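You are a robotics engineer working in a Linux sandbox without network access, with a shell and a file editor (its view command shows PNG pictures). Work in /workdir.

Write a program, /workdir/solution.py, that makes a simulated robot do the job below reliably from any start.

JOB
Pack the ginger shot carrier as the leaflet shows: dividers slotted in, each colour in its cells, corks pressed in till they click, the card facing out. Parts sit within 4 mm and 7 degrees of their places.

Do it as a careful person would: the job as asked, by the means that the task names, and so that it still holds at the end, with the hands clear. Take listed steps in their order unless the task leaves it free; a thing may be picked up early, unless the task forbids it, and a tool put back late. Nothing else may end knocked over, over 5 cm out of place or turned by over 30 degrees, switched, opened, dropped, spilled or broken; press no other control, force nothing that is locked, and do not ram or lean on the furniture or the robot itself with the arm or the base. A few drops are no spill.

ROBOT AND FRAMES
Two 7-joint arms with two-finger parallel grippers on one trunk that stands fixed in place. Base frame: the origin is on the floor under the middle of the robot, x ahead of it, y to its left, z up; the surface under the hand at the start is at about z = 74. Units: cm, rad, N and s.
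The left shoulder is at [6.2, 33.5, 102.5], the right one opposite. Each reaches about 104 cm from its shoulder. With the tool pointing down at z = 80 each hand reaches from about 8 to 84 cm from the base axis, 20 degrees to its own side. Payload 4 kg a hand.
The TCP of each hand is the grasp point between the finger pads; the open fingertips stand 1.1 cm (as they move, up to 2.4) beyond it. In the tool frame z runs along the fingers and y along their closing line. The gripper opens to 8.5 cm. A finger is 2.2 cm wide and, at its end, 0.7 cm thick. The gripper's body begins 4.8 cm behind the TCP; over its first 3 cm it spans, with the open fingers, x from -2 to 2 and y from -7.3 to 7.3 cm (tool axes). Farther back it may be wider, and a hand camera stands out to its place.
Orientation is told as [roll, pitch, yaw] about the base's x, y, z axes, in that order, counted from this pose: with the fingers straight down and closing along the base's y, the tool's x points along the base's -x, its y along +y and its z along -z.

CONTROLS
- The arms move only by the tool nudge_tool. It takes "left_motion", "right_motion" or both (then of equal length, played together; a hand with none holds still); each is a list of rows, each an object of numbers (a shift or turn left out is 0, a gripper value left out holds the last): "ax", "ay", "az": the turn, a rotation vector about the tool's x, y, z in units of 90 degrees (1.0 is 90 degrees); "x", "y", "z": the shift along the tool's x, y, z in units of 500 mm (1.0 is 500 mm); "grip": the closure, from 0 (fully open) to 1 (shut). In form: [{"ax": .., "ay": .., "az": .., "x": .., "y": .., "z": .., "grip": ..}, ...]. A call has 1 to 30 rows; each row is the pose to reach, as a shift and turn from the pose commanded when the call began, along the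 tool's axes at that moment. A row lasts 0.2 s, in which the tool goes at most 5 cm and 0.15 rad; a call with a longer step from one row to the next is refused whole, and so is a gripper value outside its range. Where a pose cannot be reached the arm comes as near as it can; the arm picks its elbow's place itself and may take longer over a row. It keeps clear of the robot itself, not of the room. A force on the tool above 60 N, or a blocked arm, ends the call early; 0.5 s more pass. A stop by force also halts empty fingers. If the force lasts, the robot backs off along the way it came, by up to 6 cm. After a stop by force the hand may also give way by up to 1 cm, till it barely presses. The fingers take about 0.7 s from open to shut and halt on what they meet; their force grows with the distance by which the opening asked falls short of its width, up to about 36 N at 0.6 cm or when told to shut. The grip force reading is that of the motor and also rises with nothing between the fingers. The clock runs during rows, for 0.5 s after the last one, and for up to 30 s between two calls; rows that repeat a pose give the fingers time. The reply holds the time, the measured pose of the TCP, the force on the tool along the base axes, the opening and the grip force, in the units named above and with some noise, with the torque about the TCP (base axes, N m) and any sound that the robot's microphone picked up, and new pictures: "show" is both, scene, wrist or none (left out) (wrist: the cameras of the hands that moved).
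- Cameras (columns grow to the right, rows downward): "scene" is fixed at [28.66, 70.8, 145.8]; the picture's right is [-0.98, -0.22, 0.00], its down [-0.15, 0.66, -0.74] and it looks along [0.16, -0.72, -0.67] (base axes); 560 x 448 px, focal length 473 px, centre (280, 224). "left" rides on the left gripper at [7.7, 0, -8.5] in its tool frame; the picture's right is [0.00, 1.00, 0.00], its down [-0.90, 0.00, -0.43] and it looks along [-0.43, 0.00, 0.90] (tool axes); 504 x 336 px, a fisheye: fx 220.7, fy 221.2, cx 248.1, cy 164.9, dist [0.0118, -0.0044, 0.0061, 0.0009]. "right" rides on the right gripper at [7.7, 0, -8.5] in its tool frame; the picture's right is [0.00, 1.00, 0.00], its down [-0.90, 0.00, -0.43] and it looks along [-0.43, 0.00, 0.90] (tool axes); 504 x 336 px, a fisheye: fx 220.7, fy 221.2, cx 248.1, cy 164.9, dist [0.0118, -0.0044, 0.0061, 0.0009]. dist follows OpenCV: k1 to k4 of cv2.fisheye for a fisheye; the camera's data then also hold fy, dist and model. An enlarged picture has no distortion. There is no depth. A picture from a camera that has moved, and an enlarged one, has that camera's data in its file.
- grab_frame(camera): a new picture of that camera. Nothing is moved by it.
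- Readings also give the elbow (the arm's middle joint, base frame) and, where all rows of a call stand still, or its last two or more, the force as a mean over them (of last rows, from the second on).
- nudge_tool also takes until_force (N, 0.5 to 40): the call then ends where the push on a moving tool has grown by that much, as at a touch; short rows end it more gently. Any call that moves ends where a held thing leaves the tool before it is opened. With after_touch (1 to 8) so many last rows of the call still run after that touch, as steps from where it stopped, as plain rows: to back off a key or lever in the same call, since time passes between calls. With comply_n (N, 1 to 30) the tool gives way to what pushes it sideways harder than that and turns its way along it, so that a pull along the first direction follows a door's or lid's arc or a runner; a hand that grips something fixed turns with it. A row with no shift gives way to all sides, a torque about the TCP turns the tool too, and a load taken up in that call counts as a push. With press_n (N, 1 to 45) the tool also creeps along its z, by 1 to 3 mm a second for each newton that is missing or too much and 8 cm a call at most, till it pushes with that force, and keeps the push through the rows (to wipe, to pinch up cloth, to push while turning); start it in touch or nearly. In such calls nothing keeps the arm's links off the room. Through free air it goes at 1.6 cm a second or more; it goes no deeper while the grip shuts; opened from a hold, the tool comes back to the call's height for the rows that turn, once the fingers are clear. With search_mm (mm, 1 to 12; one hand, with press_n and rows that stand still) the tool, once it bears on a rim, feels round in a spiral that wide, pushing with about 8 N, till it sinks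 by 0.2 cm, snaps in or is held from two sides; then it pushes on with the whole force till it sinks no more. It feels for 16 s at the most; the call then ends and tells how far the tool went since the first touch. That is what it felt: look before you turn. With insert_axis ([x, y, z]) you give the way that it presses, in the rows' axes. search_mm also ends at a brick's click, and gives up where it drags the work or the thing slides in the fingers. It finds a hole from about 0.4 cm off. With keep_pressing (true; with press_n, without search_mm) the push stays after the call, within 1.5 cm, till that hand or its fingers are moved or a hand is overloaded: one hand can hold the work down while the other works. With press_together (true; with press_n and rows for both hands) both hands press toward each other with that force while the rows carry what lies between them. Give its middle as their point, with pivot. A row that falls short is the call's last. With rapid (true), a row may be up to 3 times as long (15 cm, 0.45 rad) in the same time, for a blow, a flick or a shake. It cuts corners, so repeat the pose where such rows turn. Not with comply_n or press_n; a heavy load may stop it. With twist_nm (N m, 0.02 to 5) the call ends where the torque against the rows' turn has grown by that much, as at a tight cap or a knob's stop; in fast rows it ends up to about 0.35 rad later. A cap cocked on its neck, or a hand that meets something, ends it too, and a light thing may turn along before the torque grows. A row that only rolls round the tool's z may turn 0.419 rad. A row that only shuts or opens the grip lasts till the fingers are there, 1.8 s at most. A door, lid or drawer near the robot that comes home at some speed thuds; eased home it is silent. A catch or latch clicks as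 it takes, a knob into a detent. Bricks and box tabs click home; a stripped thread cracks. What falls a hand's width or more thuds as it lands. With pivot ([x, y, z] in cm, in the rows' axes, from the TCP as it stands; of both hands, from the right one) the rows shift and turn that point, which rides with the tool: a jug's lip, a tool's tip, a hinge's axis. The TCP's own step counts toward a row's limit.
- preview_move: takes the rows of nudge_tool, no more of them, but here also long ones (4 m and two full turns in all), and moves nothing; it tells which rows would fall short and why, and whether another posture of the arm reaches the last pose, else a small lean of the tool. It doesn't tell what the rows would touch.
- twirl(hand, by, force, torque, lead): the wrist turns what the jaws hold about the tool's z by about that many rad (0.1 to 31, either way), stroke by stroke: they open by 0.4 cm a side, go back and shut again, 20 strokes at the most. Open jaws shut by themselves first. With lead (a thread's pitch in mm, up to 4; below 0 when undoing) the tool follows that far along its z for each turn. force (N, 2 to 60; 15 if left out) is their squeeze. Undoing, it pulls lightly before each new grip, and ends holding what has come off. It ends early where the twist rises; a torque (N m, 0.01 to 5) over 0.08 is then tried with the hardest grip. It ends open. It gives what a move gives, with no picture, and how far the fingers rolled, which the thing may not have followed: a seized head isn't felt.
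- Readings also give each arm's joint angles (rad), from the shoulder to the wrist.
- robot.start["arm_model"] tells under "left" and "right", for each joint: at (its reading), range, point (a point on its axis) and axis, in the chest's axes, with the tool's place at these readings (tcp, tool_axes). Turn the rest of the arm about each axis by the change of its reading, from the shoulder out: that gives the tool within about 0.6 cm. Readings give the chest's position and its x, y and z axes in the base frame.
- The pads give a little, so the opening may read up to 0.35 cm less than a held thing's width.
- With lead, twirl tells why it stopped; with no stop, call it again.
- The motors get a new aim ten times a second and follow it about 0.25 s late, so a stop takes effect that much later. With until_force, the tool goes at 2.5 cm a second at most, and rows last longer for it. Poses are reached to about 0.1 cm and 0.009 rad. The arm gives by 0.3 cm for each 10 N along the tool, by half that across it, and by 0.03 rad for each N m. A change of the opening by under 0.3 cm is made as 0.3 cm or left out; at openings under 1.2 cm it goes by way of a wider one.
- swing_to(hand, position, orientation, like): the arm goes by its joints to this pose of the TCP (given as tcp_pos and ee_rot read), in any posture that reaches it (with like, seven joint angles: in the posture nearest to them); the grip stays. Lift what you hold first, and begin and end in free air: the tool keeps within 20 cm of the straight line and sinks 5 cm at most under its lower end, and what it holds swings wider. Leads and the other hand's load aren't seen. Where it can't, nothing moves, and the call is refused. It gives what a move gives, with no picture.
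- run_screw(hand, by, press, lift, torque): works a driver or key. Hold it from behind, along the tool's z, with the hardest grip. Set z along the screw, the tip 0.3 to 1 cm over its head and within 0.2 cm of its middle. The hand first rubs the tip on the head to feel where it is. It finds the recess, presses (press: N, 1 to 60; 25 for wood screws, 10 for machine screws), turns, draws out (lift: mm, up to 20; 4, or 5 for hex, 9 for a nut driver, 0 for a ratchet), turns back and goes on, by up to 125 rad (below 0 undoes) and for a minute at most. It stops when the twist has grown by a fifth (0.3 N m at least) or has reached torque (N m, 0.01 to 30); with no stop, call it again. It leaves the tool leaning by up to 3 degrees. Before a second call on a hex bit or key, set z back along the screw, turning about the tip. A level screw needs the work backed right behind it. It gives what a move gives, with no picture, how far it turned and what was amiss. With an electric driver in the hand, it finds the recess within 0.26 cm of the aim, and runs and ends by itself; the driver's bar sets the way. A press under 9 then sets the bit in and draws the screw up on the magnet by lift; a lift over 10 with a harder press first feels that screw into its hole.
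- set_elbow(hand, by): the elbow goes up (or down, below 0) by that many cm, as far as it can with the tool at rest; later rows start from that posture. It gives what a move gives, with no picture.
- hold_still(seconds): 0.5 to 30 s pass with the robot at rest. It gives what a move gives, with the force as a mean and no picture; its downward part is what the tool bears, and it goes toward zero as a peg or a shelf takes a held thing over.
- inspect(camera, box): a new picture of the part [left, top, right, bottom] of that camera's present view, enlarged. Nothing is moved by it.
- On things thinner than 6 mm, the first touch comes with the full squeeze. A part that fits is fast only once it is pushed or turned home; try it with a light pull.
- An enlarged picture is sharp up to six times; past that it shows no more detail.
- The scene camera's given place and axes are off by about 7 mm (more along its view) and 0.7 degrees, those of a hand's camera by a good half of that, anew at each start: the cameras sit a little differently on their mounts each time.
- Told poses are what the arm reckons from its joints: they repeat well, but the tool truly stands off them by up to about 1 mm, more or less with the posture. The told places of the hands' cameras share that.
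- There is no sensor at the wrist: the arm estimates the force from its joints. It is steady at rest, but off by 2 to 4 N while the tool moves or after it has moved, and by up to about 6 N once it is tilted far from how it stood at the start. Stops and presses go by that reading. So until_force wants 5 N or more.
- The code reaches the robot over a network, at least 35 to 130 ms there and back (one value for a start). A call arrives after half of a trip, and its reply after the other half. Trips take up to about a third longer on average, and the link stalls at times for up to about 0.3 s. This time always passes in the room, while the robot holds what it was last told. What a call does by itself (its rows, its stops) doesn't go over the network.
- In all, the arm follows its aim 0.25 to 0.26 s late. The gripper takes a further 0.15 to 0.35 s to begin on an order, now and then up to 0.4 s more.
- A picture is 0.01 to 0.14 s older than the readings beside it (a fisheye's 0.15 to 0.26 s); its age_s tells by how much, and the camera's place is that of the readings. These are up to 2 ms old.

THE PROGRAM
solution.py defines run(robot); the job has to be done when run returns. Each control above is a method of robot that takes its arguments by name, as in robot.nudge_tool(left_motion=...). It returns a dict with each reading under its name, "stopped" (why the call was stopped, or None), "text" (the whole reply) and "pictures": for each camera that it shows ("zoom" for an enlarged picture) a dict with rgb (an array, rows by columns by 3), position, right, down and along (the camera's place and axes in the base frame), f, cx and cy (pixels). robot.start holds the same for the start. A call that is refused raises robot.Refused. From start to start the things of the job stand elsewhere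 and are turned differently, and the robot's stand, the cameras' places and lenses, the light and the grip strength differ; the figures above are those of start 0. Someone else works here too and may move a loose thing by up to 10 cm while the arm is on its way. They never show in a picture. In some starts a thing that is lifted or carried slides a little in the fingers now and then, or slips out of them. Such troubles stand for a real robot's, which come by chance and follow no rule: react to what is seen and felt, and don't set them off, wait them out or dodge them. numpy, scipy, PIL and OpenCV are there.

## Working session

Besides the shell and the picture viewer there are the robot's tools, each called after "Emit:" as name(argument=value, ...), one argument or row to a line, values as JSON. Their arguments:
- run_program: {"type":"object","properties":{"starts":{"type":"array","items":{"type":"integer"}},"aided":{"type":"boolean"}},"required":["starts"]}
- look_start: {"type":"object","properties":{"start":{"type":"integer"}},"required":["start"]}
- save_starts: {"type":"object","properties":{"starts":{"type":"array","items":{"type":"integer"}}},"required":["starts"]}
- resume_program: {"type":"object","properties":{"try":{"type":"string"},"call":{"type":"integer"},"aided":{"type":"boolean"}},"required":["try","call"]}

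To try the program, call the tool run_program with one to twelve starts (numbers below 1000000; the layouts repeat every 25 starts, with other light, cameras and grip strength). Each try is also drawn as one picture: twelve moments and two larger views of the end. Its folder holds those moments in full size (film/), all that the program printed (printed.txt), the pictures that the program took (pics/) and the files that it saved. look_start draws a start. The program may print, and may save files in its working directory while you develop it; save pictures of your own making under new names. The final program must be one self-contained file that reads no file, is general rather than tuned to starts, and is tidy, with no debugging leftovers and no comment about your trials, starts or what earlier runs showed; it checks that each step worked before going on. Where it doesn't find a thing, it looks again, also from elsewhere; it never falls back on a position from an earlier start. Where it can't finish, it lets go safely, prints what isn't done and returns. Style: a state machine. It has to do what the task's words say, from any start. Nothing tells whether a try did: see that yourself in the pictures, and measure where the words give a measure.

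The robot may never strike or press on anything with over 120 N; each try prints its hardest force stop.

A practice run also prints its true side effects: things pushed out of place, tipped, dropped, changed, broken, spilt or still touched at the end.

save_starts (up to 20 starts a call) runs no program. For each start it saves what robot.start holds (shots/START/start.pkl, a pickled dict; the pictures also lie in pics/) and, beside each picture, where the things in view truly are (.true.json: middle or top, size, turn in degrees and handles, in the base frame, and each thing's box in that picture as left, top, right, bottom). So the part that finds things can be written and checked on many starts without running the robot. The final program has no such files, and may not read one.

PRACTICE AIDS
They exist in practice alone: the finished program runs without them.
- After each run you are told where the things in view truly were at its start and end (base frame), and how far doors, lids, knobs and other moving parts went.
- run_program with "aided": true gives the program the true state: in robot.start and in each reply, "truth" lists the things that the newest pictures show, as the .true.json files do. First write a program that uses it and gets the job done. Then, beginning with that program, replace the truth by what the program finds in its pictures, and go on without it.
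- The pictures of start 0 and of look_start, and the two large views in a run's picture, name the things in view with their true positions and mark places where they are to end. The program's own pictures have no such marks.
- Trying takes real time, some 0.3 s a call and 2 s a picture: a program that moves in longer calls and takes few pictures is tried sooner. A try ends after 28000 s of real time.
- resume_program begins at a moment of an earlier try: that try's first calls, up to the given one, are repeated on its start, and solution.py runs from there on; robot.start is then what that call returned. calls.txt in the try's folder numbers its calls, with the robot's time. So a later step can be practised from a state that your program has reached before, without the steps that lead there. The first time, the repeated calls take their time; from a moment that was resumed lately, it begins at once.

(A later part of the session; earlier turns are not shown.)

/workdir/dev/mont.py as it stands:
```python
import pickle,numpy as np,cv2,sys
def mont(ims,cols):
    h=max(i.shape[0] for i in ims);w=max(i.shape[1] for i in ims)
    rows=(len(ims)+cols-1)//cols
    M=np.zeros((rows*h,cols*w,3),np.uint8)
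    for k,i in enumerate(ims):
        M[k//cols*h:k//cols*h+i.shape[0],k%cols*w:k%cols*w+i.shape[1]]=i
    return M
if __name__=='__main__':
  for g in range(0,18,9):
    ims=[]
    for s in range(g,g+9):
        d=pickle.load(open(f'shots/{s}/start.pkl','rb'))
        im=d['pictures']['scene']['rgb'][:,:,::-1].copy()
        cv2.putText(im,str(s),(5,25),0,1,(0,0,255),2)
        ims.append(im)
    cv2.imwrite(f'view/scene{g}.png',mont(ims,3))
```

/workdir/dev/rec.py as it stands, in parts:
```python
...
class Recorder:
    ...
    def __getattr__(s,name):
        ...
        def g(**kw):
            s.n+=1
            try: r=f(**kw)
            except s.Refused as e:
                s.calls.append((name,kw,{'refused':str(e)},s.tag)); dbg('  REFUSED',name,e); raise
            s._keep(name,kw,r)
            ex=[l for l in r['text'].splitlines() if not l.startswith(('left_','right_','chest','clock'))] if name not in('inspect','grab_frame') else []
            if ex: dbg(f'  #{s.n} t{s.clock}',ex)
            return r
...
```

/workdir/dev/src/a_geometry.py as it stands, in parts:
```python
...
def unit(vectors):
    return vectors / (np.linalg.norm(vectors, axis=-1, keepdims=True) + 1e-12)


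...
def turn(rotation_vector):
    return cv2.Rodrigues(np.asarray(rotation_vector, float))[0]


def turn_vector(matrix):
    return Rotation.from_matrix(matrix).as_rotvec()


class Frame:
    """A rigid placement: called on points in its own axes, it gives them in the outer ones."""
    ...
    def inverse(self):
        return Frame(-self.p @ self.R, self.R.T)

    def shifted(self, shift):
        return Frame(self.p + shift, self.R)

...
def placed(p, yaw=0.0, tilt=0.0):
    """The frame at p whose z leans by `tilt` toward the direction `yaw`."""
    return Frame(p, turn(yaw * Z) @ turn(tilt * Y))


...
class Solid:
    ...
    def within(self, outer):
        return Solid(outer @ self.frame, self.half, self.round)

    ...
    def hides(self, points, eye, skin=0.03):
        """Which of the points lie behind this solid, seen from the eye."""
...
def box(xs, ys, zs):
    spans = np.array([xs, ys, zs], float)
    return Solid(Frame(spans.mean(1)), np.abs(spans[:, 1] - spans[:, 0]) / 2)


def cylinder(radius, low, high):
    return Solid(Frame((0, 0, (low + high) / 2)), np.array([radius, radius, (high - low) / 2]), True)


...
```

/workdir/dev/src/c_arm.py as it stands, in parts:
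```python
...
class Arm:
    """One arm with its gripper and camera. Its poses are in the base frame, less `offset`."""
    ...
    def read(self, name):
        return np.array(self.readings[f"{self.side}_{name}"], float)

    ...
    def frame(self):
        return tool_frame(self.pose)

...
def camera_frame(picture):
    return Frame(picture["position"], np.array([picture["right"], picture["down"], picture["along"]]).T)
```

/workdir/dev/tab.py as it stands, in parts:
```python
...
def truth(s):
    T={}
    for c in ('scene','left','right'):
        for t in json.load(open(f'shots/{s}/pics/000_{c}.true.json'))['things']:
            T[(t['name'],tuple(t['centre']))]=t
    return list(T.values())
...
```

```bash
cd /workdir; sed -i "s/if not l.startswith(('left_','right_','chest','clock'))\]/if not l.startswith(('left_','right_','chest','clock')) and 'joints allow' not in l]/" dev/rec.py
cat > dev/data.py <<'E'
import pickle,cv2,glob,numpy as np,sys,os
sys.path.insert(0,'/workdir/dev')
from mont import mont
def load(d):
    calls=pickle.load(open(d+'/calls.pkl','rb')); state=dict(calls[0][2]); out=[]
    for i,(name,kw,r,tag) in enumerate(calls):
        state={**state,**{k:v for k,v in r.items() if k!='pictures'}}
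        if name=='inspect':
            p=dict(r['pictures']['zoom']); p['rgb']=cv2.imread(f'{d}/pics/{i:03d}_zoom.png')[:,:,::-1].copy()
            out.append(dict(pic=p,cam=kw['camera'],tag=tag,state=state,n=i))
    return calls,out
def show(ims,name='a',cols=6,size=300):
    cv2.imwrite(f'/workdir/view/{name}.png',mont([cv2.resize(np.ascontiguousarray(im if im.ndim==3 else np.dstack([im]*3))[:,:,::-1].clip(0,255).astype(np.uint8),(size,size),interpolation=cv2.INTER_AREA) for im in ims],cols))
E
python3 - <<'E'
import sys; sys.path.insert(0,'dev')
from data import *
c,L=load('runs/014_start5')
show([l['pic']['rgb'] for l in L if l['tag']!='close'],cols=6,size=310)
E
```

```text
[ WARN:0@0.019] global loadsave.cpp:275 findDecoder imread_('runs/014_start5/pics/006_zoom.png'): can't open/read file: check file path/integrity
Traceback (most recent call last):
  File "<stdin>", line 3, in <module>
  File "/workdir/dev/data.py", line 9, in load
    p=dict(r['pictures']['zoom']); p['rgb']=cv2.imread(f'{d}/pics/{i:03d}_zoom.png')[:,:,::-1].copy()
                                            ~~~~~~~~~~~~~~~~~~~~~~~~~~~~~~~~~~~~~~~~^^^^^^^^^^
TypeError: 'NoneType' object is not subscriptable
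```

View /workdir/view/a.png

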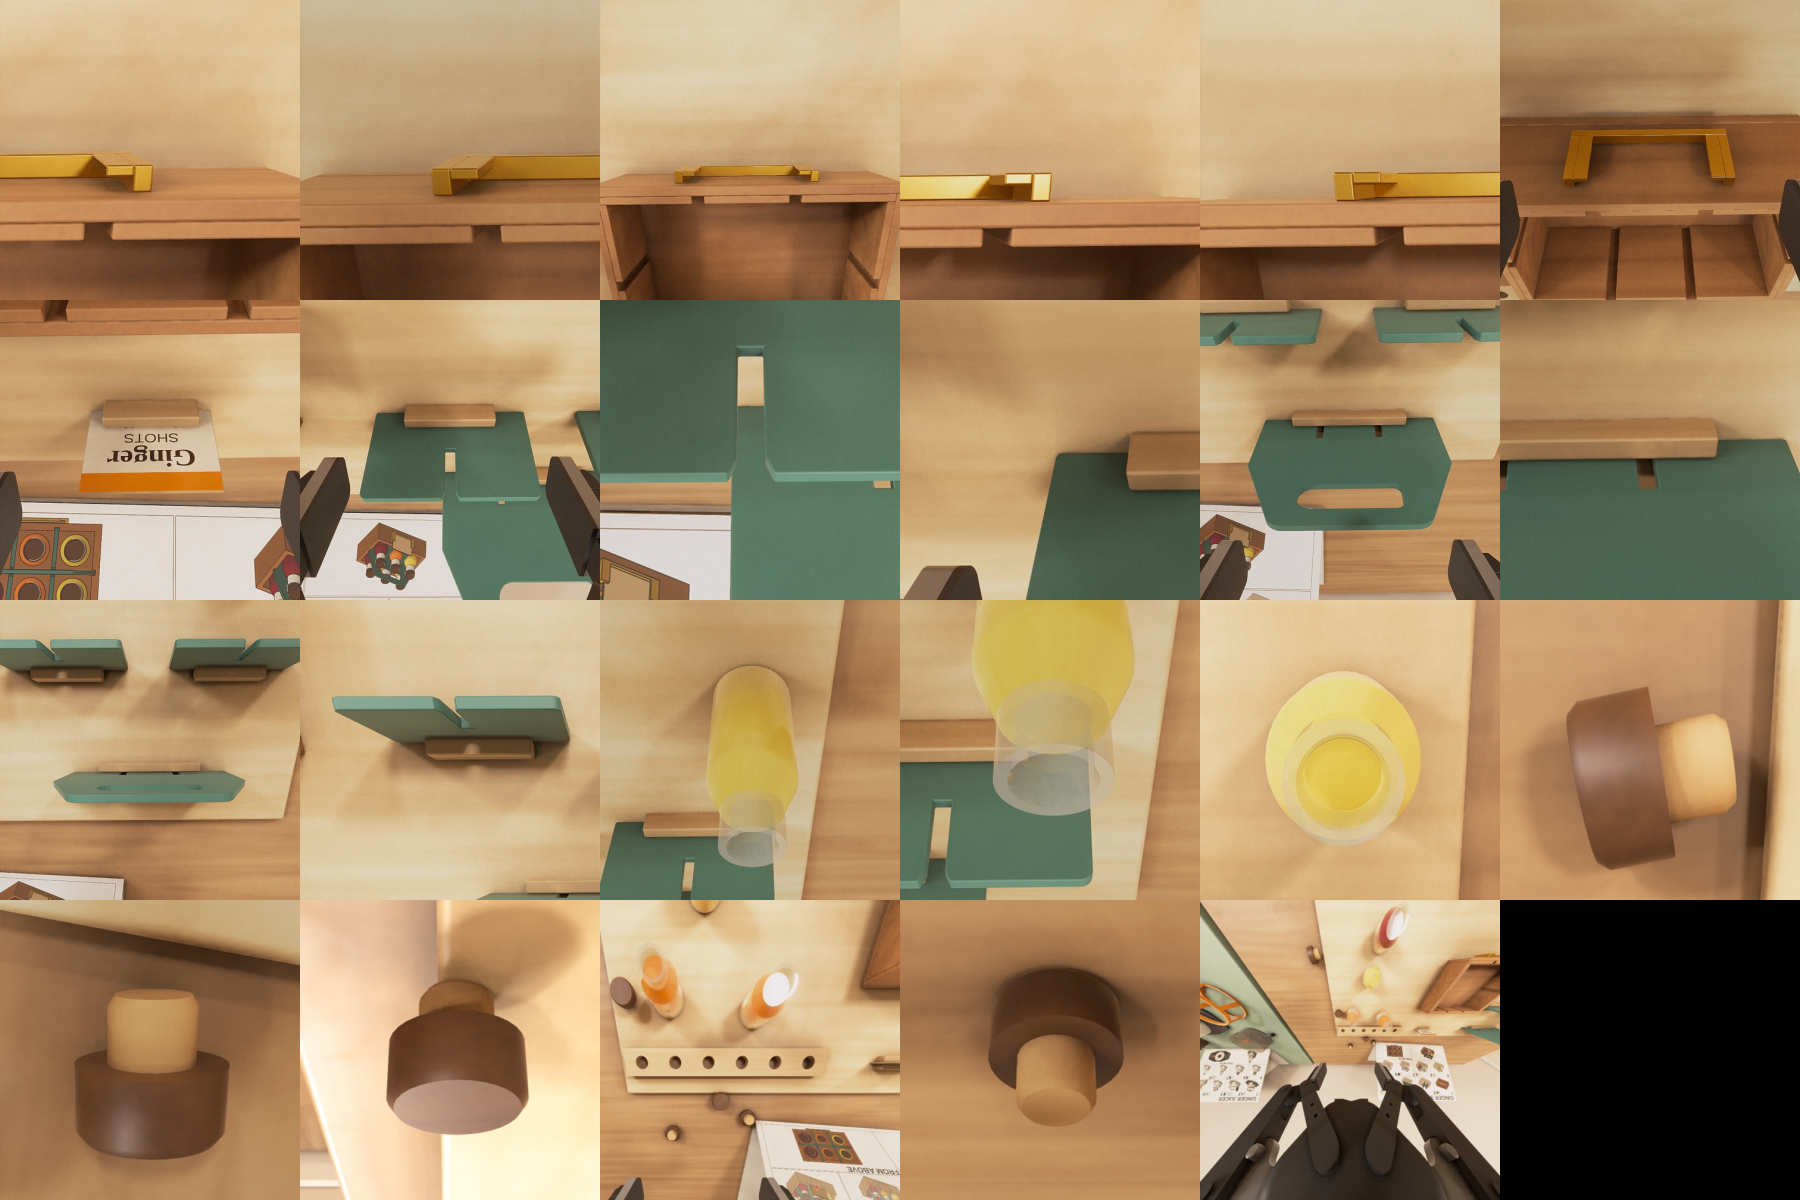

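```bash
cd /workdir; ls runs/014_start5/pics | grep png | tr '\n' ' '; head -12 runs/014_start5/calls.txt; ls runs/014_start5
```

```text
000_left.png 000_right.png 000_scene.png 007_zoom.png 008_zoom.png 010_zoom.png 011_zoom.png 014_zoom.png 015_zoom.png 017_zoom.png 018_zoom.png 021_zoom.png 023_zoom.png 026_zoom.png 028_zoom.png 031_zoom.png 033_zoom.png 036_zoom.png 038_zoom.png 040_zoom.png 043_zoom.png 045_zoom.png 047_zoom.png 052_zoom.png 053_zoom.png 056_zoom.png 057_zoom.png 059_zoom.png 060_zoom.png 062_zoom.png 063_zoom.png 066_zoom.png 068_zoom.png 071_zoom.png 073_zoom.png 076_zoom.png 078_zoom.png 080_zoom.png 083_zoom.png 085_zoom.png 087_zoom.png 090_zoom.png 092_zoom.png 094_zoom.png 097_zoom.png 099_zoom.png 101_zoom.png 104_zoom.png 106_zoom.png 108_zoom.png 1 1.0 s nudge_tool
2 3.5 s swing_to
3 4.3 s nudge_tool
4 9.0 s swing_to
5 10.4 s nudge_tool
6 10.4 s inspect
7 10.6 s inspect
8 12.5 s nudge_tool
9 12.6 s inspect
10 12.7 s inspect
11 14.8 s nudge_tool
12 14.9 s inspect
calls.pkl
calls.txt
film
film.png
log.txt
pics
printed.txt
solution.py
truth.pkl
```

```bash
cd /workdir; python3 - <<'E'
s=open('dev/data.py').read()
s=s.replace("state=dict(calls[0][2]); out=[]","state=dict(calls[0][2]); out=[]; fs=zooms(d)").replace("cv2.imread(f'{d}/pics/{i:03d}_zoom.png')","cv2.imread(fs[len(out)])")
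s=s.replace("def load(d):","def zooms(d): return sorted(glob.glob(d+'/pics/*_zoom.png'),key=lambda f:int(os.path.basename(f).split('_')[0]))\ndef load(d):")
open('dev/data.py','w').write(s)
E
python3 - <<'E'
import sys; sys.path.insert(0,'dev')
from data import *
c,L=load('runs/014_start5')
show([l['pic']['rgb'] for l in L if l['tag']!='close'],cols=6,size=300)
E
```

```text
(no output)
```

View /workdir/view/a.png

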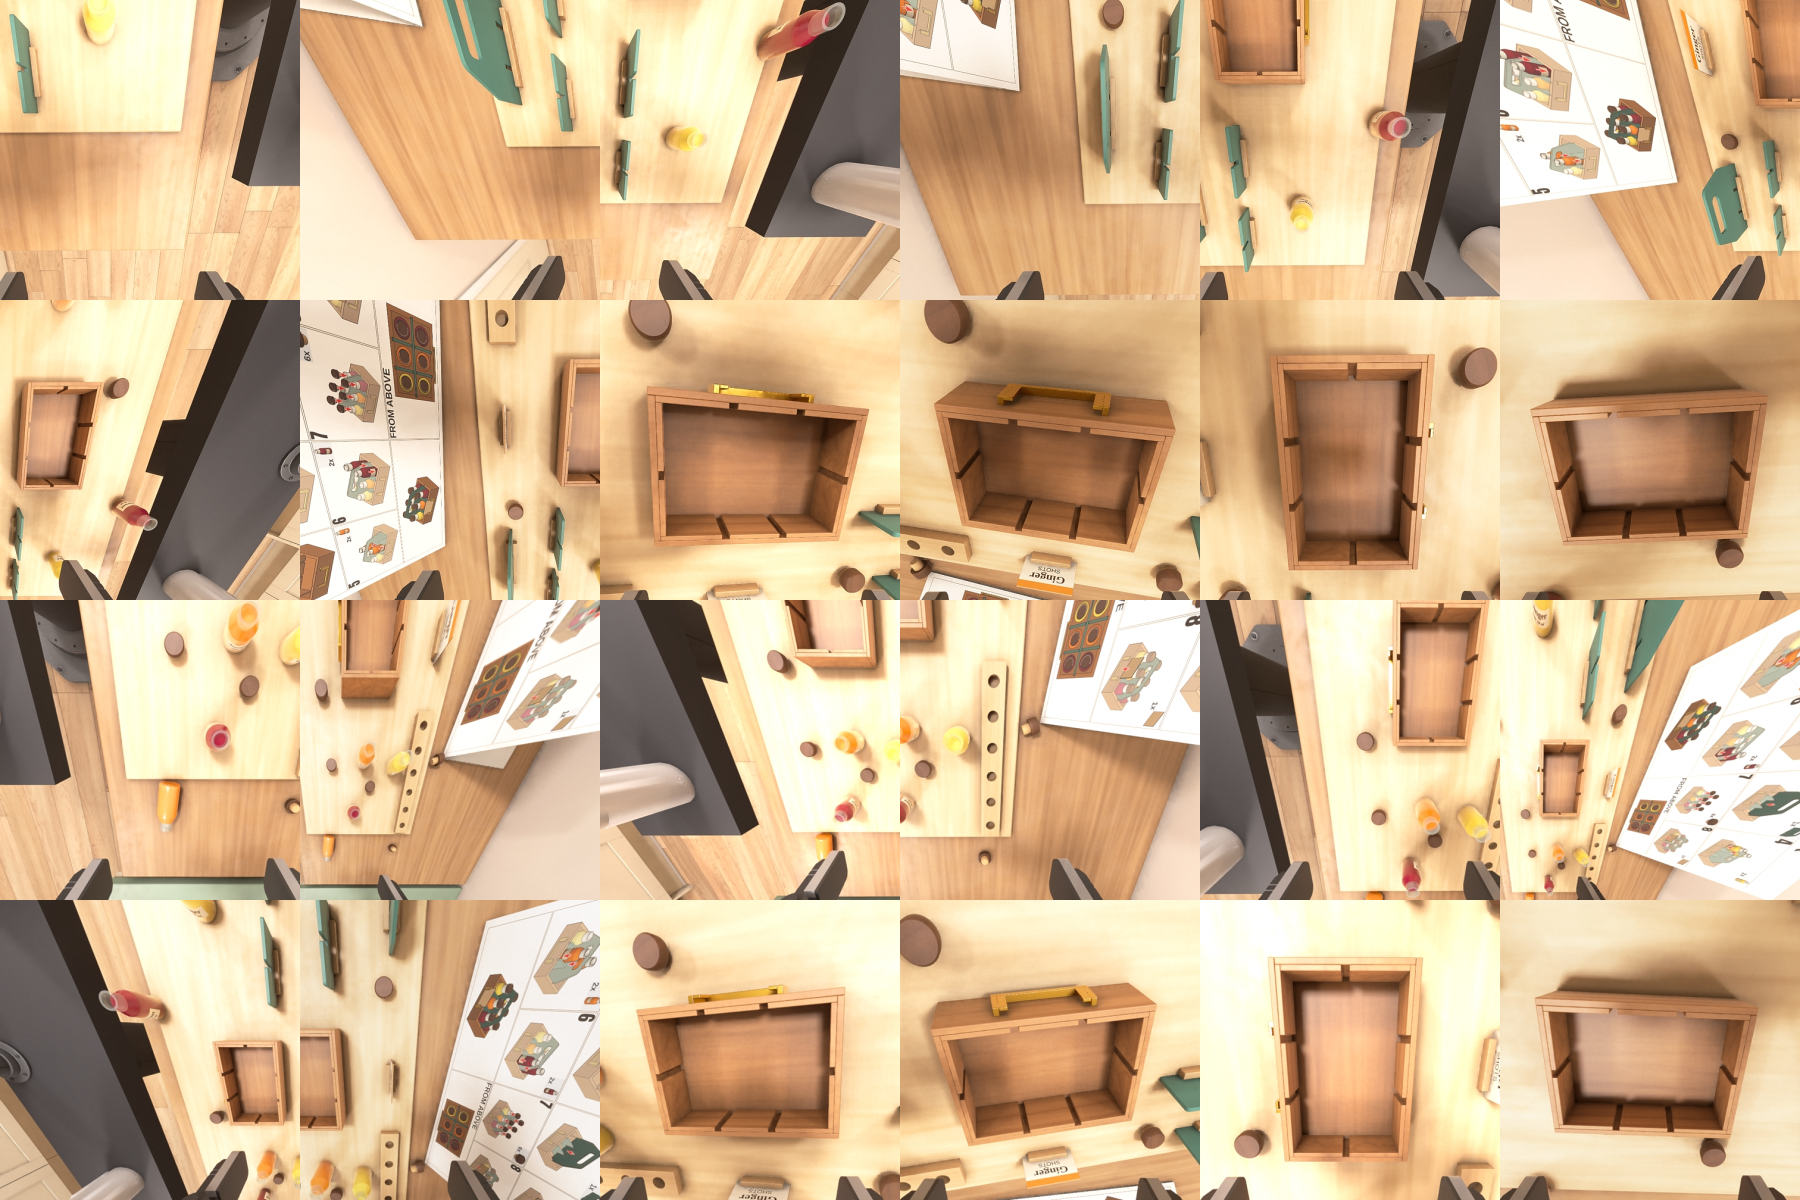

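```bash
cd /workdir/dev/src
cat > b_shapes.py <<'E'

# ---------------------------------------------------------------------------- shapes
# Every shape has its origin in the middle of its foot, with z up. A plate's length runs
# along its y. The crate's axes are those of the whole kit: its card holder faces -x.

SIGNS = (-1, 1)
CRATE_X, CRATE_Y, CRATE_TOP, CRATE_FLOOR = 5.75, 8.3, 5.6, 0.6
INNER_X, INNER_Y, SLOT_DEPTH, SLOT_HALF = 4.85, 7.4, 0.4, 0.33
CELL = 5.1
HOLDER_X, HOLDER_LEDGE, HOLDER_TOP = -5.95, 2.0, 4.67
BOARD = box((-19, 19), (-41, 41), (-1, 0))
TABLE = box((-22, 48), (-60, 60), (-6, -1))
RACK = box((12.7, 16.3), (-39.7, -10.8), (0, 1.6))
STANDS = [box((x - 0.9, x + 0.9), (y - half, y + half), (0, 1.3))
          for x, y, half in ((5, 19, 3.05), (5, 33, 3.05), (14, 26, 5.1), (14.5, 0, 2.5))]
BOTTLE_HEIGHT, BOTTLE_RADIUS, NECK_RADIUS = 9.2, 1.9, 1.25
PLUG_LENGTH, PLUG_RADIUS, CORK_HEIGHT, CAP_RADIUS = 1.2, 0.8, 2.6, 1.4


@dataclass(eq=False)
class Shape:
    name: str
    solids: list                                  # what it fills
    hulls: list                                   # point sets whose outlines show; the first is tinted
    edges: list = field(default_factory=list)     # lines that show where they aren't hidden
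    tint: tuple = (0, 0, 0)                       # weights of log R, G, B that set it off from wood


def rings(*profile, count=40):
    angles = np.linspace(0, 2 * np.pi, count, endpoint=False)
    return np.array([(r * np.cos(a), r * np.sin(a), z) for r, z in profile for a in angles])


def loop(points):
    return list(zip(points, np.roll(points, -1, axis=0)))


def plate_shape(name, thickness, side, tint, inner=()):
    """A plate whose outline is `side`, (y, z) from foot to top, and its mirror image."""
    outline = list(side) + [(-y, z) for y, z in reversed(side)]
    faces = [np.array([(s * thickness / 2, y, z) for y, z in outline]) for s in SIGNS]
    edges = loop(faces[0]) + loop(faces[1]) + list(zip(*faces))
    edges += [np.array([(s * thickness / 2, *a), (s * thickness / 2, *b)]) for a, b in inner for s in SIGNS]
    solids = []
    for (y0, z0), (y1, z1) in zip(side, side[1:]):
        tiers = 1 if y0 == y1 else 4
        for k in range(tiers):
            half = y0 + (y1 - y0) * (k + 1) / tiers
            solids.append(box((-thickness / 2, thickness / 2), (-half, half),
                              (z0 + (z1 - z0) * k / tiers, z0 + (z1 - z0) * (k + 1) / tiers)))
    return Shape(name, solids, [np.vstack(faces)], edges, tint)


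def crate_shape():
    def corners(x, y, z):
        return np.array([(x, y, z), (-x, y, z), (-x, -y, z), (x, -y, z)])

    top, back_x, back_y = CRATE_TOP, INNER_X + SLOT_DEPTH, INNER_Y + SLOT_DEPTH
    rim, foot = corners(CRATE_X, CRATE_Y, top), corners(CRATE_X, CRATE_Y, 0)
    edges = loop(rim) + list(zip(rim, foot))
    solids = [box((-CRATE_X, CRATE_X), (-CRATE_Y, CRATE_Y), (0, CRATE_FLOOR))]
    cuts_y = [-INNER_Y] + [s * CELL / 2 + t * SLOT_HALF for s in SIGNS for t in SIGNS] + [INNER_Y]
    cuts_x = [-INNER_X, -SLOT_HALF, SLOT_HALF, INNER_X]
    for s in SIGNS:
        solids += [box((s * back_x, s * CRATE_X), (-CRATE_Y, CRATE_Y), (0, top)),
                   box((-CRATE_X, CRATE_X), (s * back_y, s * CRATE_Y), (0, top))]
        for a, b in zip(cuts_y[::2], cuts_y[1::2]):
            solids.append(box((s * INNER_X, s * CRATE_X), (a, b), (0, top)))
            edges.append(((s * INNER_X, a, top), (s * INNER_X, b, top)))
        for a, b in zip(cuts_x[::2], cuts_x[1::2]):
            solids.append(box((a, b), (s * INNER_Y, s * CRATE_Y), (0, top)))
            edges.append(((a, s * INNER_Y, top), (b, s * INNER_Y, top)))
        for y in cuts_y[1:-1]:
            edges += [((s * INNER_X, y, top), end) for end in ((s * INNER_X, y, 1), (s * back_x, y, top))]
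        for x in cuts_x[1:-1]:
            edges += [((x, s * INNER_Y, top), end) for end in ((x, s * INNER_Y, 1), (x, s * back_y, top))]
    return Shape("crate", solids, [np.vstack([rim, foot])], edges, (1, -1, -0.3))


def bottle_shape(name, tint):
    solids = [cylinder(BOTTLE_RADIUS, 0, 5.9), cylinder(1.6, 5.9, 6.9), cylinder(NECK_RADIUS, 6.9, BOTTLE_HEIGHT)]
    hulls = [rings((1.7, 0.1), (1.85, 0.4), (1.85, 5.8), (1.2, 7.5)),
             rings((NECK_RADIUS, 7.7), (NECK_RADIUS, BOTTLE_HEIGHT))]
    return Shape(name, solids, hulls, loop(rings((0.96, BOTTLE_HEIGHT), count=24)), tint)


GREEN = (-1, 1, 0.3)
CRATE = crate_shape()
SHORT = plate_shape("short divider", 0.5, [(5.175, 0), (5.175, 6.2)], GREEN,
                    [((s * 0.34, 3.1), (s * 0.34, 5.7)) for s in SIGNS])
HANDLE = plate_shape("handle divider", 0.5, [(7.725, 0), (7.725, 6.55), (4.9, 12.5)], GREEN,
                     [((-2.6, z), (2.6, z)) for z in (9.2, 11.0)])
CARD = plate_shape("card", 0.2, [(3.3, 0), (3.3, 5.2)], (-1, 0, 1), [((-3.3, 4.3), (3.3, 4.3))])
GINGER = bottle_shape("ginger bottle", (-0.5, 1.5, -1))
TURMERIC = bottle_shape("turmeric bottle", (0.3, 0.7, -1))
BEETROOT = bottle_shape("beetroot bottle", (0.7, -1.7, 0.7))
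CORK = Shape("cork", [cylinder(CAP_RADIUS, PLUG_LENGTH, CORK_HEIGHT - 0.1), cylinder(PLUG_RADIUS, 0, PLUG_LENGTH)],
             [rings((CAP_RADIUS, PLUG_LENGTH), (CAP_RADIUS, 2.43), (1.23, CORK_HEIGHT)),
              rings((0.68, 0), (PLUG_RADIUS, 0.2), (PLUG_RADIUS, PLUG_LENGTH))], tint=(-0.5, -0.7, 0.4))
BOTTLES = (GINGER, TURMERIC, BEETROOT)
PLATES = (SHORT, HANDLE, CARD)


@dataclass(eq=False)
class Part:
    shape: Shape
    frame: Frame
    match: float = 0.0       # the share of its outline that the pictures bore out

    @property
    def solids(self):
        return [solid.within(self.frame) for solid in self.shape.solids]

    @property
    def middle(self):
        return self.frame(self.shape.hulls[0].mean(0))

    @property
    def radius(self):
        points = np.vstack(self.shape.hulls)
        return np.linalg.norm(points - self.shape.hulls[0].mean(0), axis=1).max()


def fingertip(opening):
    """How far the fingertips stand beyond the grasp point."""
    return np.sqrt(5.75 ** 2 - (opening / 2 - 0.55) ** 2) - 3.3

E
cat > d_vision.py <<'E'

# ---------------------------------------------------------------------------- vision

class View:
    """An enlarged picture from a hand's camera. It follows later changes of the calibration."""

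    def __init__(self, picture, arm):
        self.arm, self.opening = arm, arm.opening
        self.told = camera_frame(picture)
        self.focal, self.centre = picture["f"], np.array([picture["cx"], picture["cy"]]) - 0.5
        self.size = np.array(picture["rgb"].shape[1::-1])
        self.log_rgb = np.log(picture["rgb"].astype(np.float32) + 12)
        self.blurred = {}

    @property
    def eye(self):
        return self.told.shifted(-self.arm.offset) @ self.arm.mount_error

    @property
    def tool(self):
        return self.told.shifted(-self.arm.offset) @ self.arm.mount.inverse()

    def project(self, points):
        local = self.eye.inverse()(points)
        return self.centre + self.focal * local[..., :2] / np.maximum(local[..., 2:], 0.1)

    def scale(self, point):
        """Pixels to the cm at a point."""
        return self.focal / max(self.eye.inverse()(point)[2], 0.1)

    def shows(self, points, solids=(), border=3):
        """Which points lie in the picture, and behind neither the fingers nor the solids."""
        pixels, eye, tool = self.project(points), self.eye.p, self.tool
        seen = ((pixels > border) & (pixels < self.size - border)).all(-1)
        tip, half = fingertip(self.opening), self.opening / 2
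        fingers = [box((-6, 2.2), (-7.5, 7.5), (-9, -4.6))]
        for s in SIGNS:
            fingers += [box((-1.25, 1.25), (s * (half - 0.08), s * (half + 1.6)), (tip - 3.9, tip + 0.15)),
                        box((-2.1, 2.1), (s * (half + 0.1), s * (half + 4.5)), (-5, tip - 3.2))]
        for solid in [finger.within(tool) for finger in fingers] + list(solids):
            seen[seen] = ~solid.hides(points[seen], eye)
        return seen

    def sample(self, pixels, blur=1.0):
        """Log R, G, B at an array of pixels (rows, columns, 2), after a blur of about that width."""
        level = max(0, round(np.log2(blur / 0.8)))
        if level not in self.blurred:
            self.blurred[level] = cv2.GaussianBlur(self.log_rgb, (0, 0), 0.8 * 2 ** level)
        return cv2.remap(self.blurred[level], pixels.astype(np.float32), None, cv2.INTER_LINEAR,
                         borderMode=cv2.BORDER_REPLICATE)


def along_lines(starts, ends, spacing):
    """Points evenly spread along lines, and the lines' directions there."""
    reached = np.r_[0, np.cumsum(np.linalg.norm(ends - starts, axis=1))]
    at = np.arange(spacing / 2, reached[-1], spacing)
    line = np.searchsorted(reached, at) - 1
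    directions = unit(ends - starts)[line]
    return starts[line] + directions * (at - reached[line])[:, None], directions


def outline(part, view, blockers, detail):
    """Points of a part's visible lines, with their pixels and normals (outward on a hull)."""
    shape, spacing = part.shape, part.radius / 12
    lines = []
    if detail and len(shape.edges):
        edges = part.frame(shape.edges)
        lines.append((edges[:, 0], edges[:, 1]))
    if not (detail and shape in (CRATE, *PLATES)):
        for hull in shape.hulls if detail else shape.hulls[:1]:
            points = part.frame(hull)
            ring = points[cv2.convexHull(view.project(points).astype(np.float32), returnPoints=False)[:, 0]]
            lines.append((ring, np.roll(ring, -1, axis=0)))
    points, directions = along_lines(*(np.vstack(ends) for ends in zip(*lines)), spacing)
    own = part.solids if detail and shape not in BOTTLES else part.solids[1:] if shape is CORK else []
    seen = view.shows(points, own + blockers)
    points, directions = points[seen], directions[seen]
    pixels = view.project(points)
    tangents = unit(view.project(points + 0.01 * directions) - pixels)
    return points, pixels, np.c_[tangents[:, 1], -tangents[:, 0]]


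def find_edges(view, pixels, normals, reach, tint=None):
    """Along each normal, the offset of the likeliest edge within reach (pixels), and its contrast."""
    step = max(reach / 8, 0.5)
    offsets = step * np.arange(-10, 11)
    lines = pixels[:, None] + offsets[:, None] * normals[:, None]
    aside = (1 + step) * normals[:, None, ::-1] * (1, -1)
    profile = sum(view.sample(lines + k * aside, step) for k in (-1, 0, 1)) / 3
    slope = (profile[:, :-2] - profile[:, 2:]) * max(1, 1 / step)
    slope = np.linalg.norm(slope, axis=2) if tint is None else np.maximum(slope @ unit(np.array(tint)), 0)
    offsets, rows = offsets[1:-1], np.arange(len(pixels))
    peaks = (slope[:, 1:-1] >= slope[:, :-2]) & (slope[:, 1:-1] > slope[:, 2:])
    best = np.argmax(peaks * np.sqrt(slope[:, 1:-1]) * np.exp(-(offsets[1:-1] / reach) ** 2), axis=1) + 1
    before, peak, after = (slope[rows, best + k] for k in (-1, 0, 1))
    vertex = np.clip((after - before) / (2 * peak - before - after + 1e-9) / 2, -0.5, 0.5)
    return offsets[best] + step * vertex, peak * peaks[rows, best - 1]


def fit(part, views, spread, reach=0.5, others=(), axes=np.eye(3), calibrate=False, detail=True):
    """The part moved onto the edges that the views show, and how well it then matches.

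    `spread` is how far its guess may be off: three shifts and three turns about its middle,
    along `axes`. The search begins `reach` wide on the tinted outline and narrows. With
    `calibrate` the mounting of the views' camera is fitted too.
    """
    part, arm = replace(part), views[0].arm
    stiffness = 1 / np.r_[spread, np.repeat([0.5, 0.01] if calibrate else [1e-6, 1e-6], 3)] ** 2
    blockers = [[solid for other in others if in_the_way(other, part, view) for solid in other.solids]
                for view in views]
    total = np.zeros(12)
    reaches = [(r, False) for r in np.geomspace(reach, 0.2, 4) if reach > 0.2]
    for reach, fine in reaches + [(r, detail) for r in (0.2, 0.15, 0.1, 0.1)]:
        slopes, gaps, weights, widths = [np.zeros((0, 12))], [[]], [[]], [[]]
        for view, solids in zip(views, blockers):
            points, pixels, normals = outline(part, view, solids, fine)
            if len(points) < 3:
                continue
            eye, width = view.eye, max(reach * view.scale(part.middle), 2.5)
            gap, contrast = find_edges(view, pixels, normals, width, None if fine else part.shape.tint)
            local = eye.inverse()(points)
            pull = np.c_[normals, -(normals * local[:, :2]).sum(1) / local[:, 2]] * view.focal / local[:, 2:]
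            push = pull @ eye.R.T
            slopes.append(np.c_[push @ axes, np.cross(points - part.middle, push) @ axes,
                                -pull, -np.cross(local, pull)])
            gaps.append(gap)
            weights.append(np.clip(contrast / 0.05 - 0.3, 0, 1))
            widths.append(np.full(len(gap), width / 4))
        slopes, gaps, weights, widths = map(np.concatenate, (slopes, gaps, weights, widths))
        change = np.zeros(12)
        for softness in (3, 1.5, 1, 1):
            misses = (gaps - slopes @ change) / widths
            trust = weights / (1 + (misses / softness) ** 2) ** 2 / widths ** 2 / 4
            change = np.linalg.solve(slopes.T * trust @ slopes + np.diag(stiffness),
                                     slopes.T * trust @ gaps - stiffness * total)
        total += change
        middle, spin = part.middle, turn(axes @ change[3:6])
        part.frame = Frame(middle + axes @ change[:3] + spin @ (part.frame.p - middle), spin @ part.frame.R)
        part.match = float((weights / (1 + (misses / 1.5) ** 4)).sum() / (len(weights) + 5))
        if calibrate:
            arm.mount_error = arm.mount_error @ Frame(change[6:9], turn(change[9:]))
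    return part


def in_the_way(other, part, view):
    """Whether another part may hide some of this one in a view."""
    ray, to_other = view.eye.p - part.middle, other.middle - part.middle
    nearest = ray * np.clip(to_other @ ray / (ray @ ray), 0, 1)
    return np.linalg.norm(to_other - nearest) < other.radius + part.radius

E
cd /workdir
cat >> dev/data.py <<'E'
import types
def core():
    m=types.ModuleType('core'); sys.modules['core']=m
    exec(compile(''.join(open(f).read() for f in sorted(glob.glob('/workdir/dev/src/*.py'))),'/tmp/core.py','exec'),m.__dict__)
    open('/tmp/core.py','w').write(''.join(open(f).read() for f in sorted(glob.glob('/workdir/dev/src/*.py'))))
    return m
np.set_printoptions(precision=3,suppress=True,linewidth=170)
def start_of(d,calls):
    st=dict(calls[0][2]); st['pictures']={k:dict(v,rgb=np.zeros((336,504,3) if k!='scene' else (448,560,3),np.uint8)) for k,v in st['pictures'].items()}
    return st
def scene(m,d):
    calls,L=load(d); rd=start_of(d,calls)
    arms={h:m.Arm(None,h,rd) for h in('left','right')}; V=[]
    for l in L:
        rd.update(l['state']); v=m.View(l['pic'],arms[l['cam']]); v.tag=l['tag']; v.rgb=l['pic']['rgb']; v.n=l['n']; v.truth=l['state'].get('truth'); V.append(v)
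    return arms,V
def truth_parts(m,T):
    T=T['things'] if isinstance(T,dict) else T; out=[]
    for t in T:
        n=t['name']; sh={'shor':m.SHORT,'hand':m.HANDLE,'labe':m.CARD,'ging':m.GINGER,'turm':m.TURMERIC,'beet':m.BEETROOT,'cork':m.CORK}.get(n[:4])
        if sh is None: continue
        f=m.placed((0,0,0),np.radians(t['yaw']+90),np.radians(t['tilt'])); f.p=np.array(t['centre'])-f.R[:,2]*np.vstack(sh.hulls)[:,2].max()/2
        out.append(m.Part(sh,f))
    return out
def overlay(m,v,parts,detail=True,crop=None,sc=2):
    im=cv2.resize(v.rgb,None,fx=sc,fy=sc,interpolation=cv2.INTER_CUBIC)
    for p in parts:
        for u in m.outline(p,v,[],detail)[1]: cv2.circle(im,tuple(((u+.5)*sc).astype(int)),1,(0,0,255),-1)
    if crop is not None:
        c=(v.project(crop.middle)+.5)*sc; r=int(crop.radius*1.25*v.scale(crop.middle)*sc)
        im=cv2.getRectSubPix(im,(2*r,2*r),tuple(map(float,c)))
    return im
E
cat > dev/t1.py <<'E'
from data import *
import time
m=core(); ims=[]
for d in sorted(glob.glob('runs/014_*')):
    arms,V=scene(m,d); T=truth_parts(m,pickle.load(open(d+'/truth.pkl','rb')))
    C=[t for t in T if t.shape is m.CARD][0].frame.p-[14.5,0,0]
    for h,a in arms.items():
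        t=time.time(); vs=[v for v in V if v.arm is a and v.tag!='close' and v.shows(C[None]+[0,0,4])[0]]
        c=m.Part(m.CRATE,m.placed(C+[.7,-.6,.3],.05)); sp=[2,2,1,1e-4,1e-4,.1]
        c=m.fit(c,vs,sp,1.5,calibrate=True); e1=a.mount_error.p.copy()
        c=m.fit(c,vs,sp,.2,calibrate=True)
        print(d[-7:],h,len(vs),c.frame.p-C,round(c.frame.yaw,4),round(c.match,2),a.mount_error.p,a.mount_error.p-e1,m.turn_vector(a.mount_error.R)*57.3,round(time.time()-t,2))
        if h=='left': ims+=[overlay(m,v,[c]) for v in vs if v.tag=='crate'][:1]
show(ims,cols=2,size=700)
E
python3 dev/t1.py
```

```text
_start0 left 7 [ 0.586 -0.202  0.304] 0.0055 0.57 [-0.009  0.214 -0.287] [ 0.006 -0.015 -0.011] [-0.256 -0.131  0.101] 0.26
_start0 right 6 [ 0.183 -0.157 -0.096] -0.0017 0.67 [-0.338  0.124 -0.339] [-0.062  0.014 -0.01 ] [0.335 0.146 0.055] 0.21
start16 left 6 [ 0.329 -0.392 -1.129] -0.0094 0.47 [ 0.405 -0.306 -0.263] [ 0.034  0.006 -0.001] [-0.71  -0.826  0.01 ] 0.15
start16 right 7 [ 0.596 -0.5   -0.284] 0.0319 0.54 [-0.934 -0.134 -1.315] [-0.072 -0.091 -0.012] [-0.768  1.747 -0.749] 0.17
start19 left 5 [ 0.35  -0.352 -0.291] -0.0025 0.48 [ 0.405 -0.078 -0.539] [-0.033  0.01   0.02 ] [ 0.02  -0.235  0.415] 0.12
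start19 right 7 [ 0.401 -0.433 -0.082] -0.0008 0.67 [-0.459  0.093 -0.238] [-0.005  0.003 -0.   ] [ 0.513  0.201 -0.034] 0.16
_start5 left 6 [ 0.406 -0.45   0.159] -0.0052 0.59 [-0.257  0.238 -1.363] [-0.118 -0.125 -0.059] [-0.172 -0.164  0.432] 0.15
_start5 right 9 [ 0.451 -0.486 -0.009] 0.0019 0.61 [-0.158  0.685 -1.098] [ 0.004  0.012 -0.018] [-0.388  0.163 -0.002] 0.2
```

```bash
cd /workdir; cat > dev/t2.py <<'E'
from data import *
m=core(); ims=[]
d='runs/014_start5'
arms,V=scene(m,d); T=truth_parts(m,pickle.load(open(d+'/truth.pkl','rb')))
C=[t for t in T if t.shape is m.CARD][0].frame.p-[14.5,0,0]
for h,a in arms.items():
    vs=[v for v in V if v.arm is a and v.tag!='close' and v.shows(C[None]+[0,0,4])[0]]
    c=m.Part(m.CRATE,m.placed(C+[.7,-.6,.3],.05)); sp=[2,2,1,1e-4,1e-4,.1]
    for r in(1.5,1,.6):
        c=m.fit(c,vs,sp,r,calibrate=True,detail=False); print(c.frame.p-C,c.match,a.mount_error.p)
ims=[overlay(m,v,[c],False,c) for v in vs][-6:]
show(ims,cols=3,size=400)
E
python3 dev/t2.py
```

```text
[ 0.511 -0.456  0.043] 0.46790801242281904 [-0.045  0.213 -1.248]
[ 0.612 -0.452  0.002] 0.42934054103921154 [ 0.151  0.234 -1.242]
[ 0.616 -0.452  0.   ] 0.4297034206050689 [ 0.18   0.239 -1.245]
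[ 0.487 -0.484 -0.059] 0.47346839545326586 [-0.036  0.619 -1.   ]
[ 0.494 -0.493 -0.018] 0.4768528485756364 [ 0.036  0.67  -1.086]
[ 0.495 -0.494 -0.014] 0.47615385357076057 [ 0.053  0.675 -1.094]
```

View /workdir/view/a.png

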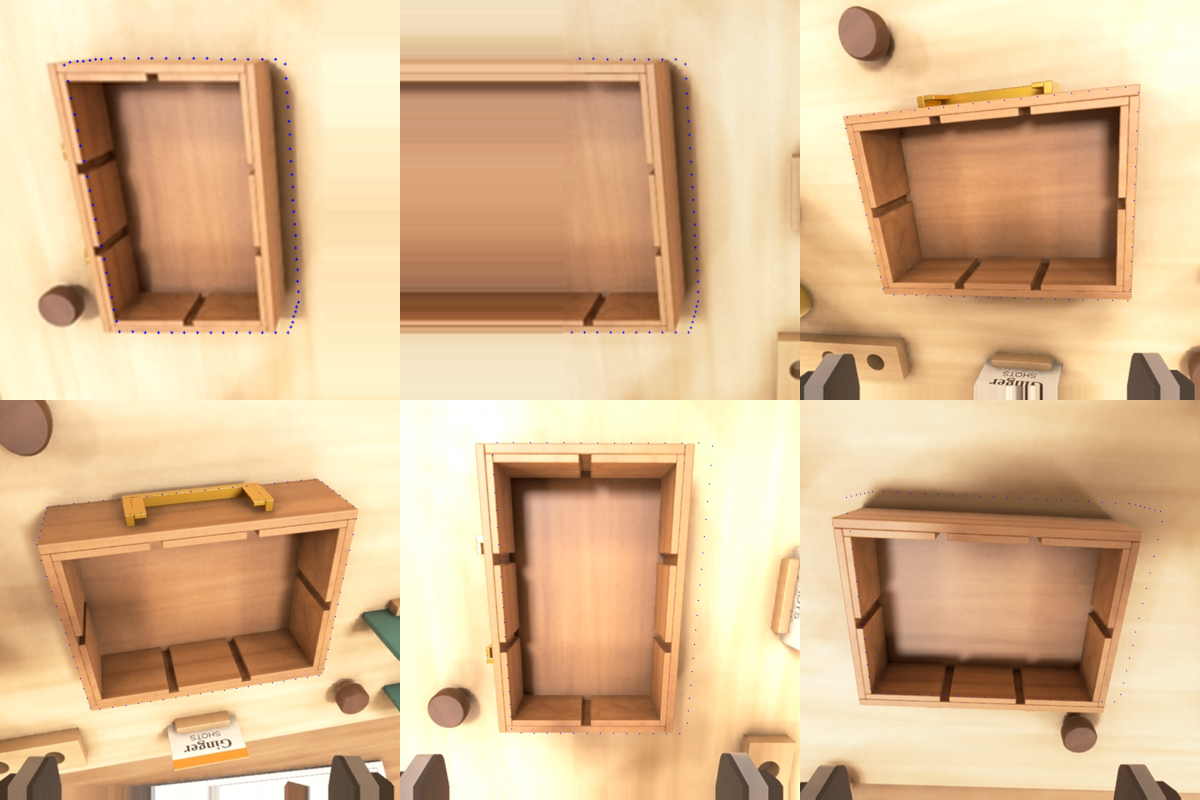

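```bash
cd /workdir; python3 - <<'E'
s=open('dev/src/d_vision.py').read()
a=s.index('def find_edges'); b=s.index('def fit(')
s=s[:a]+'''def find_edges(view, pixels, normals, reach, tint=None):
    """Along each normal, how far off its edge lies (pixels) and how strong it is.

    The outline is first slid as a whole, by up to `reach`, onto the best fitting edges.
    With a tint, only edges count that have this tint on their inner side.
    """
    blur = max(0.8, 0.025 * view.scale_hint)
    step = blur * 0.75
    count = int(1.4 * reach / step) + 4
    offsets = step * np.arange(-count, count + 1)
    lines = pixels[:, None] + offsets[:, None] * normals[:, None]
    aside = 2 * blur * normals[:, None, ::-1] * (1, -1)
    profile = sum(view.sample(lines + k * aside, blur) for k in (-1, 0, 1)) / 3
    slope = profile[:, :-4] - profile[:, 4:]
    slope = np.linalg.norm(slope, axis=2) if tint is None else np.maximum(slope @ unit(np.array(tint)), 0)
    offsets, rows = offsets[2:-2], np.arange(len(pixels))

    grid = np.linspace(-1, 1, 17)
    slides = reach * np.array([(a, b) for a in grid for b in grid if a * a + b * b <= 1])
    table = ndimage.maximum_filter1d(slope / (slope + 0.15), 1 + 2 * int(reach / 12 / step + 0.5), axis=1)
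    columns = np.rint((normals @ slides.T - offsets[0]) / step).astype(int)
    scores = table[rows[:, None], columns].mean(0) * (1 - 0.1 * (slides ** 2).sum(1) / reach ** 2)
    expected = normals @ slides[np.argmax(scores)]

    inner = slope[:, 1:-1]
    peaks = (inner >= slope[:, :-2]) & (inner > slope[:, 2:])
    nearness = np.exp(-((offsets[1:-1] - expected[:, None]) / max(reach / 2.5, 2 * blur)) ** 2)
    best = np.argmax(peaks * inner / (inner + 0.1) * nearness, axis=1) + 1
    before, peak, after = (slope[rows, best + k] for k in (-1, 0, 1))
    vertex = np.clip((after - before) / (2 * peak - before - after + 1e-9) / 2, -0.5, 0.5)
    return offsets[best] + step * vertex, peak * peaks[rows, best - 1]


'''+s[b:]
s=s.replace("def find_edges(view, pixels, normals, reach, tint=None):","def find_edges(view, pixels, normals, reach, blur, tint=None):").replace("    blur = max(0.8, 0.025 * view.scale_hint)\n","")
s=s.replace("""            eye, width = view.eye, max(reach * view.scale(part.middle), 2.5)
            gap, contrast = find_edges(view, pixels, normals, width, None if fine else part.shape.tint)""","""            eye, scale = view.eye, view.scale(part.middle)
            width, blur = max(reach * scale, 2.5), max(0.8, scale / 50)
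            gap, contrast = find_edges(view, pixels, normals, width, blur, None if fine else part.shape.tint)""")
s=s.replace("reaches = [(r, False) for r in","reaches = [(r, part.shape is CRATE) for r in")
open('dev/src/d_vision.py','w').write(s)
E
python3 dev/t1.py
```

```text
_start0 left 7 [-0.077  0.01   0.038] 0.0052 0.85 [ 0.091 -0.479 -0.257] [ 0.    -0.004 -0.005] [-0.167  0.073  0.158] 0.27
_start0 right 6 [-0.01   0.024 -0.116] -0.001 0.83 [-0.105 -0.097 -0.418] [-0.     0.001 -0.002] [0.244 0.018 0.049] 0.22
start16 left 6 [-0.034  0.084 -0.036] -0.0008 0.88 [-0.025 -0.111 -0.381] [ 0.    -0.004 -0.002] [-0.501 -0.153 -0.256] 0.21
start16 right 7 [-0.031 -0.046 -0.083] 0.0006 0.87 [-0.292  0.138 -0.109] [-0.002  0.002 -0.   ] [0.325 0.144 0.418] 0.23
start19 left 5 [-0.114  0.047 -0.074] 0.0022 0.86 [ 0.138 -0.343  0.514] [-0.01  -0.013  0.003] [0.002 0.503 0.209] 0.17
start19 right 7 [-0.037  0.041 -0.121] -0.0003 0.89 [-0.061 -0.325 -0.434] [-0.001  0.002 -0.001] [0.525 0.263 0.022] 0.22
_start5 left 6 [0.121 0.013 0.011] -0.0021 0.88 [-0.217 -0.101  0.034] [ 0.    -0.001  0.   ] [-0.188 -0.166  0.267] 0.19
_start5 right 9 [ 0.008 -0.007 -0.102] 0.0018 0.86 [ 0.307  0.237 -1.239] [-0.001  0.002 -0.007] [-0.367  0.085  0.062] 0.27
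```

```bash
cd /workdir; cat >> dev/data.py <<'E'
def calibrated(m,d):
    arms,V=scene(m,d); T=truth_parts(m,pickle.load(open(d+'/truth.pkl','rb')))
    C=[t for t in T if t.shape is m.CARD][0].frame.p-[14.5,0,0]
    for h,a in arms.items():
        vs=[v for v in V if v.arm is a and v.tag!='close' and v.shows(C[None]+[0,0,4])[0]]
        c=m.Part(m.CRATE,m.placed(C)); sp=[2,2,1,1e-4,1e-4,.1]
        c=m.fit(c,vs,sp,1.5,calibrate=True); c=m.fit(c,vs,sp,.2,calibrate=True); a.offset=c.frame.p-C
    return arms,V,T,m.Part(m.CRATE,m.placed(C))
E
cat > dev/t3.py <<'E'
from data import *
m=core(); ims=[]; rng=np.random.default_rng(0)
print(np.load('dev/heL.npy')*[1,1,1,57,57,57],np.load('dev/heR.npy')*[1,1,1,57,57,57])
E={}
for d in sorted(glob.glob('runs/014_*')):
    arms,V,T,crate=calibrated(m,d)
    for v in V:
        if v.tag!='close': continue
        t=min(T,key=lambda t:np.linalg.norm(v.project(t.middle)-252))
        g=m.Part(t.shape,t.frame.shifted(np.r_[rng.uniform(-.4,.4,2),0]))
        f=m.fit(g,[v],[1,1,1e-3,1e-3,1e-3,.1],.8,others=[o for o in T+[crate] if o is not t])
        E.setdefault(t.shape.name,[]).append(np.r_[f.middle-t.middle,f.match])
        if d.endswith(('t5','t0')) and (t.shape is not m.CORK or t.frame.tilt>0 or rng.random()<.3): ims.append(overlay(m,v,[f],True,f))
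for k,e in E.items():
    e=np.array(e); print(k,len(e),'rms',np.sqrt((e[:,:2]**2).mean(0)),'max',abs(e[:,:2]).max(0),'match',np.sort(e[:,3])[[0,1,len(e)//2]])
show(ims[:35],cols=7,size=260)
E
python3 dev/t3.py
```

```text
[ 0.144 -0.439 -0.186 -0.03  -0.075  0.413] [-0.145 -0.03  -0.386  0.343  0.096 -0.021]
card 4 rms [0.378 0.497] max [0.518 0.984] match [0.358 0.498 0.516]
short divider 8 rms [0.031 0.024] max [0.049 0.041] match [0.678 0.678 0.8  ]
beetroot bottle 8 rms [0.03 0.14] max [0.057 0.379] match [0.23  0.481 0.536]
handle divider 4 rms [0.202 0.047] max [0.403 0.077] match [0.409 0.671 0.785]
ginger bottle 8 rms [0.024 0.036] max [0.044 0.073] match [0.482 0.493 0.538]
cork 48 rms [0.027 0.029] max [0.09  0.125] match [0.776 0.777 0.888]
turmeric bottle 10 rms [0.035 0.383] max [0.064 0.814] match [0.183 0.269 0.491]
```

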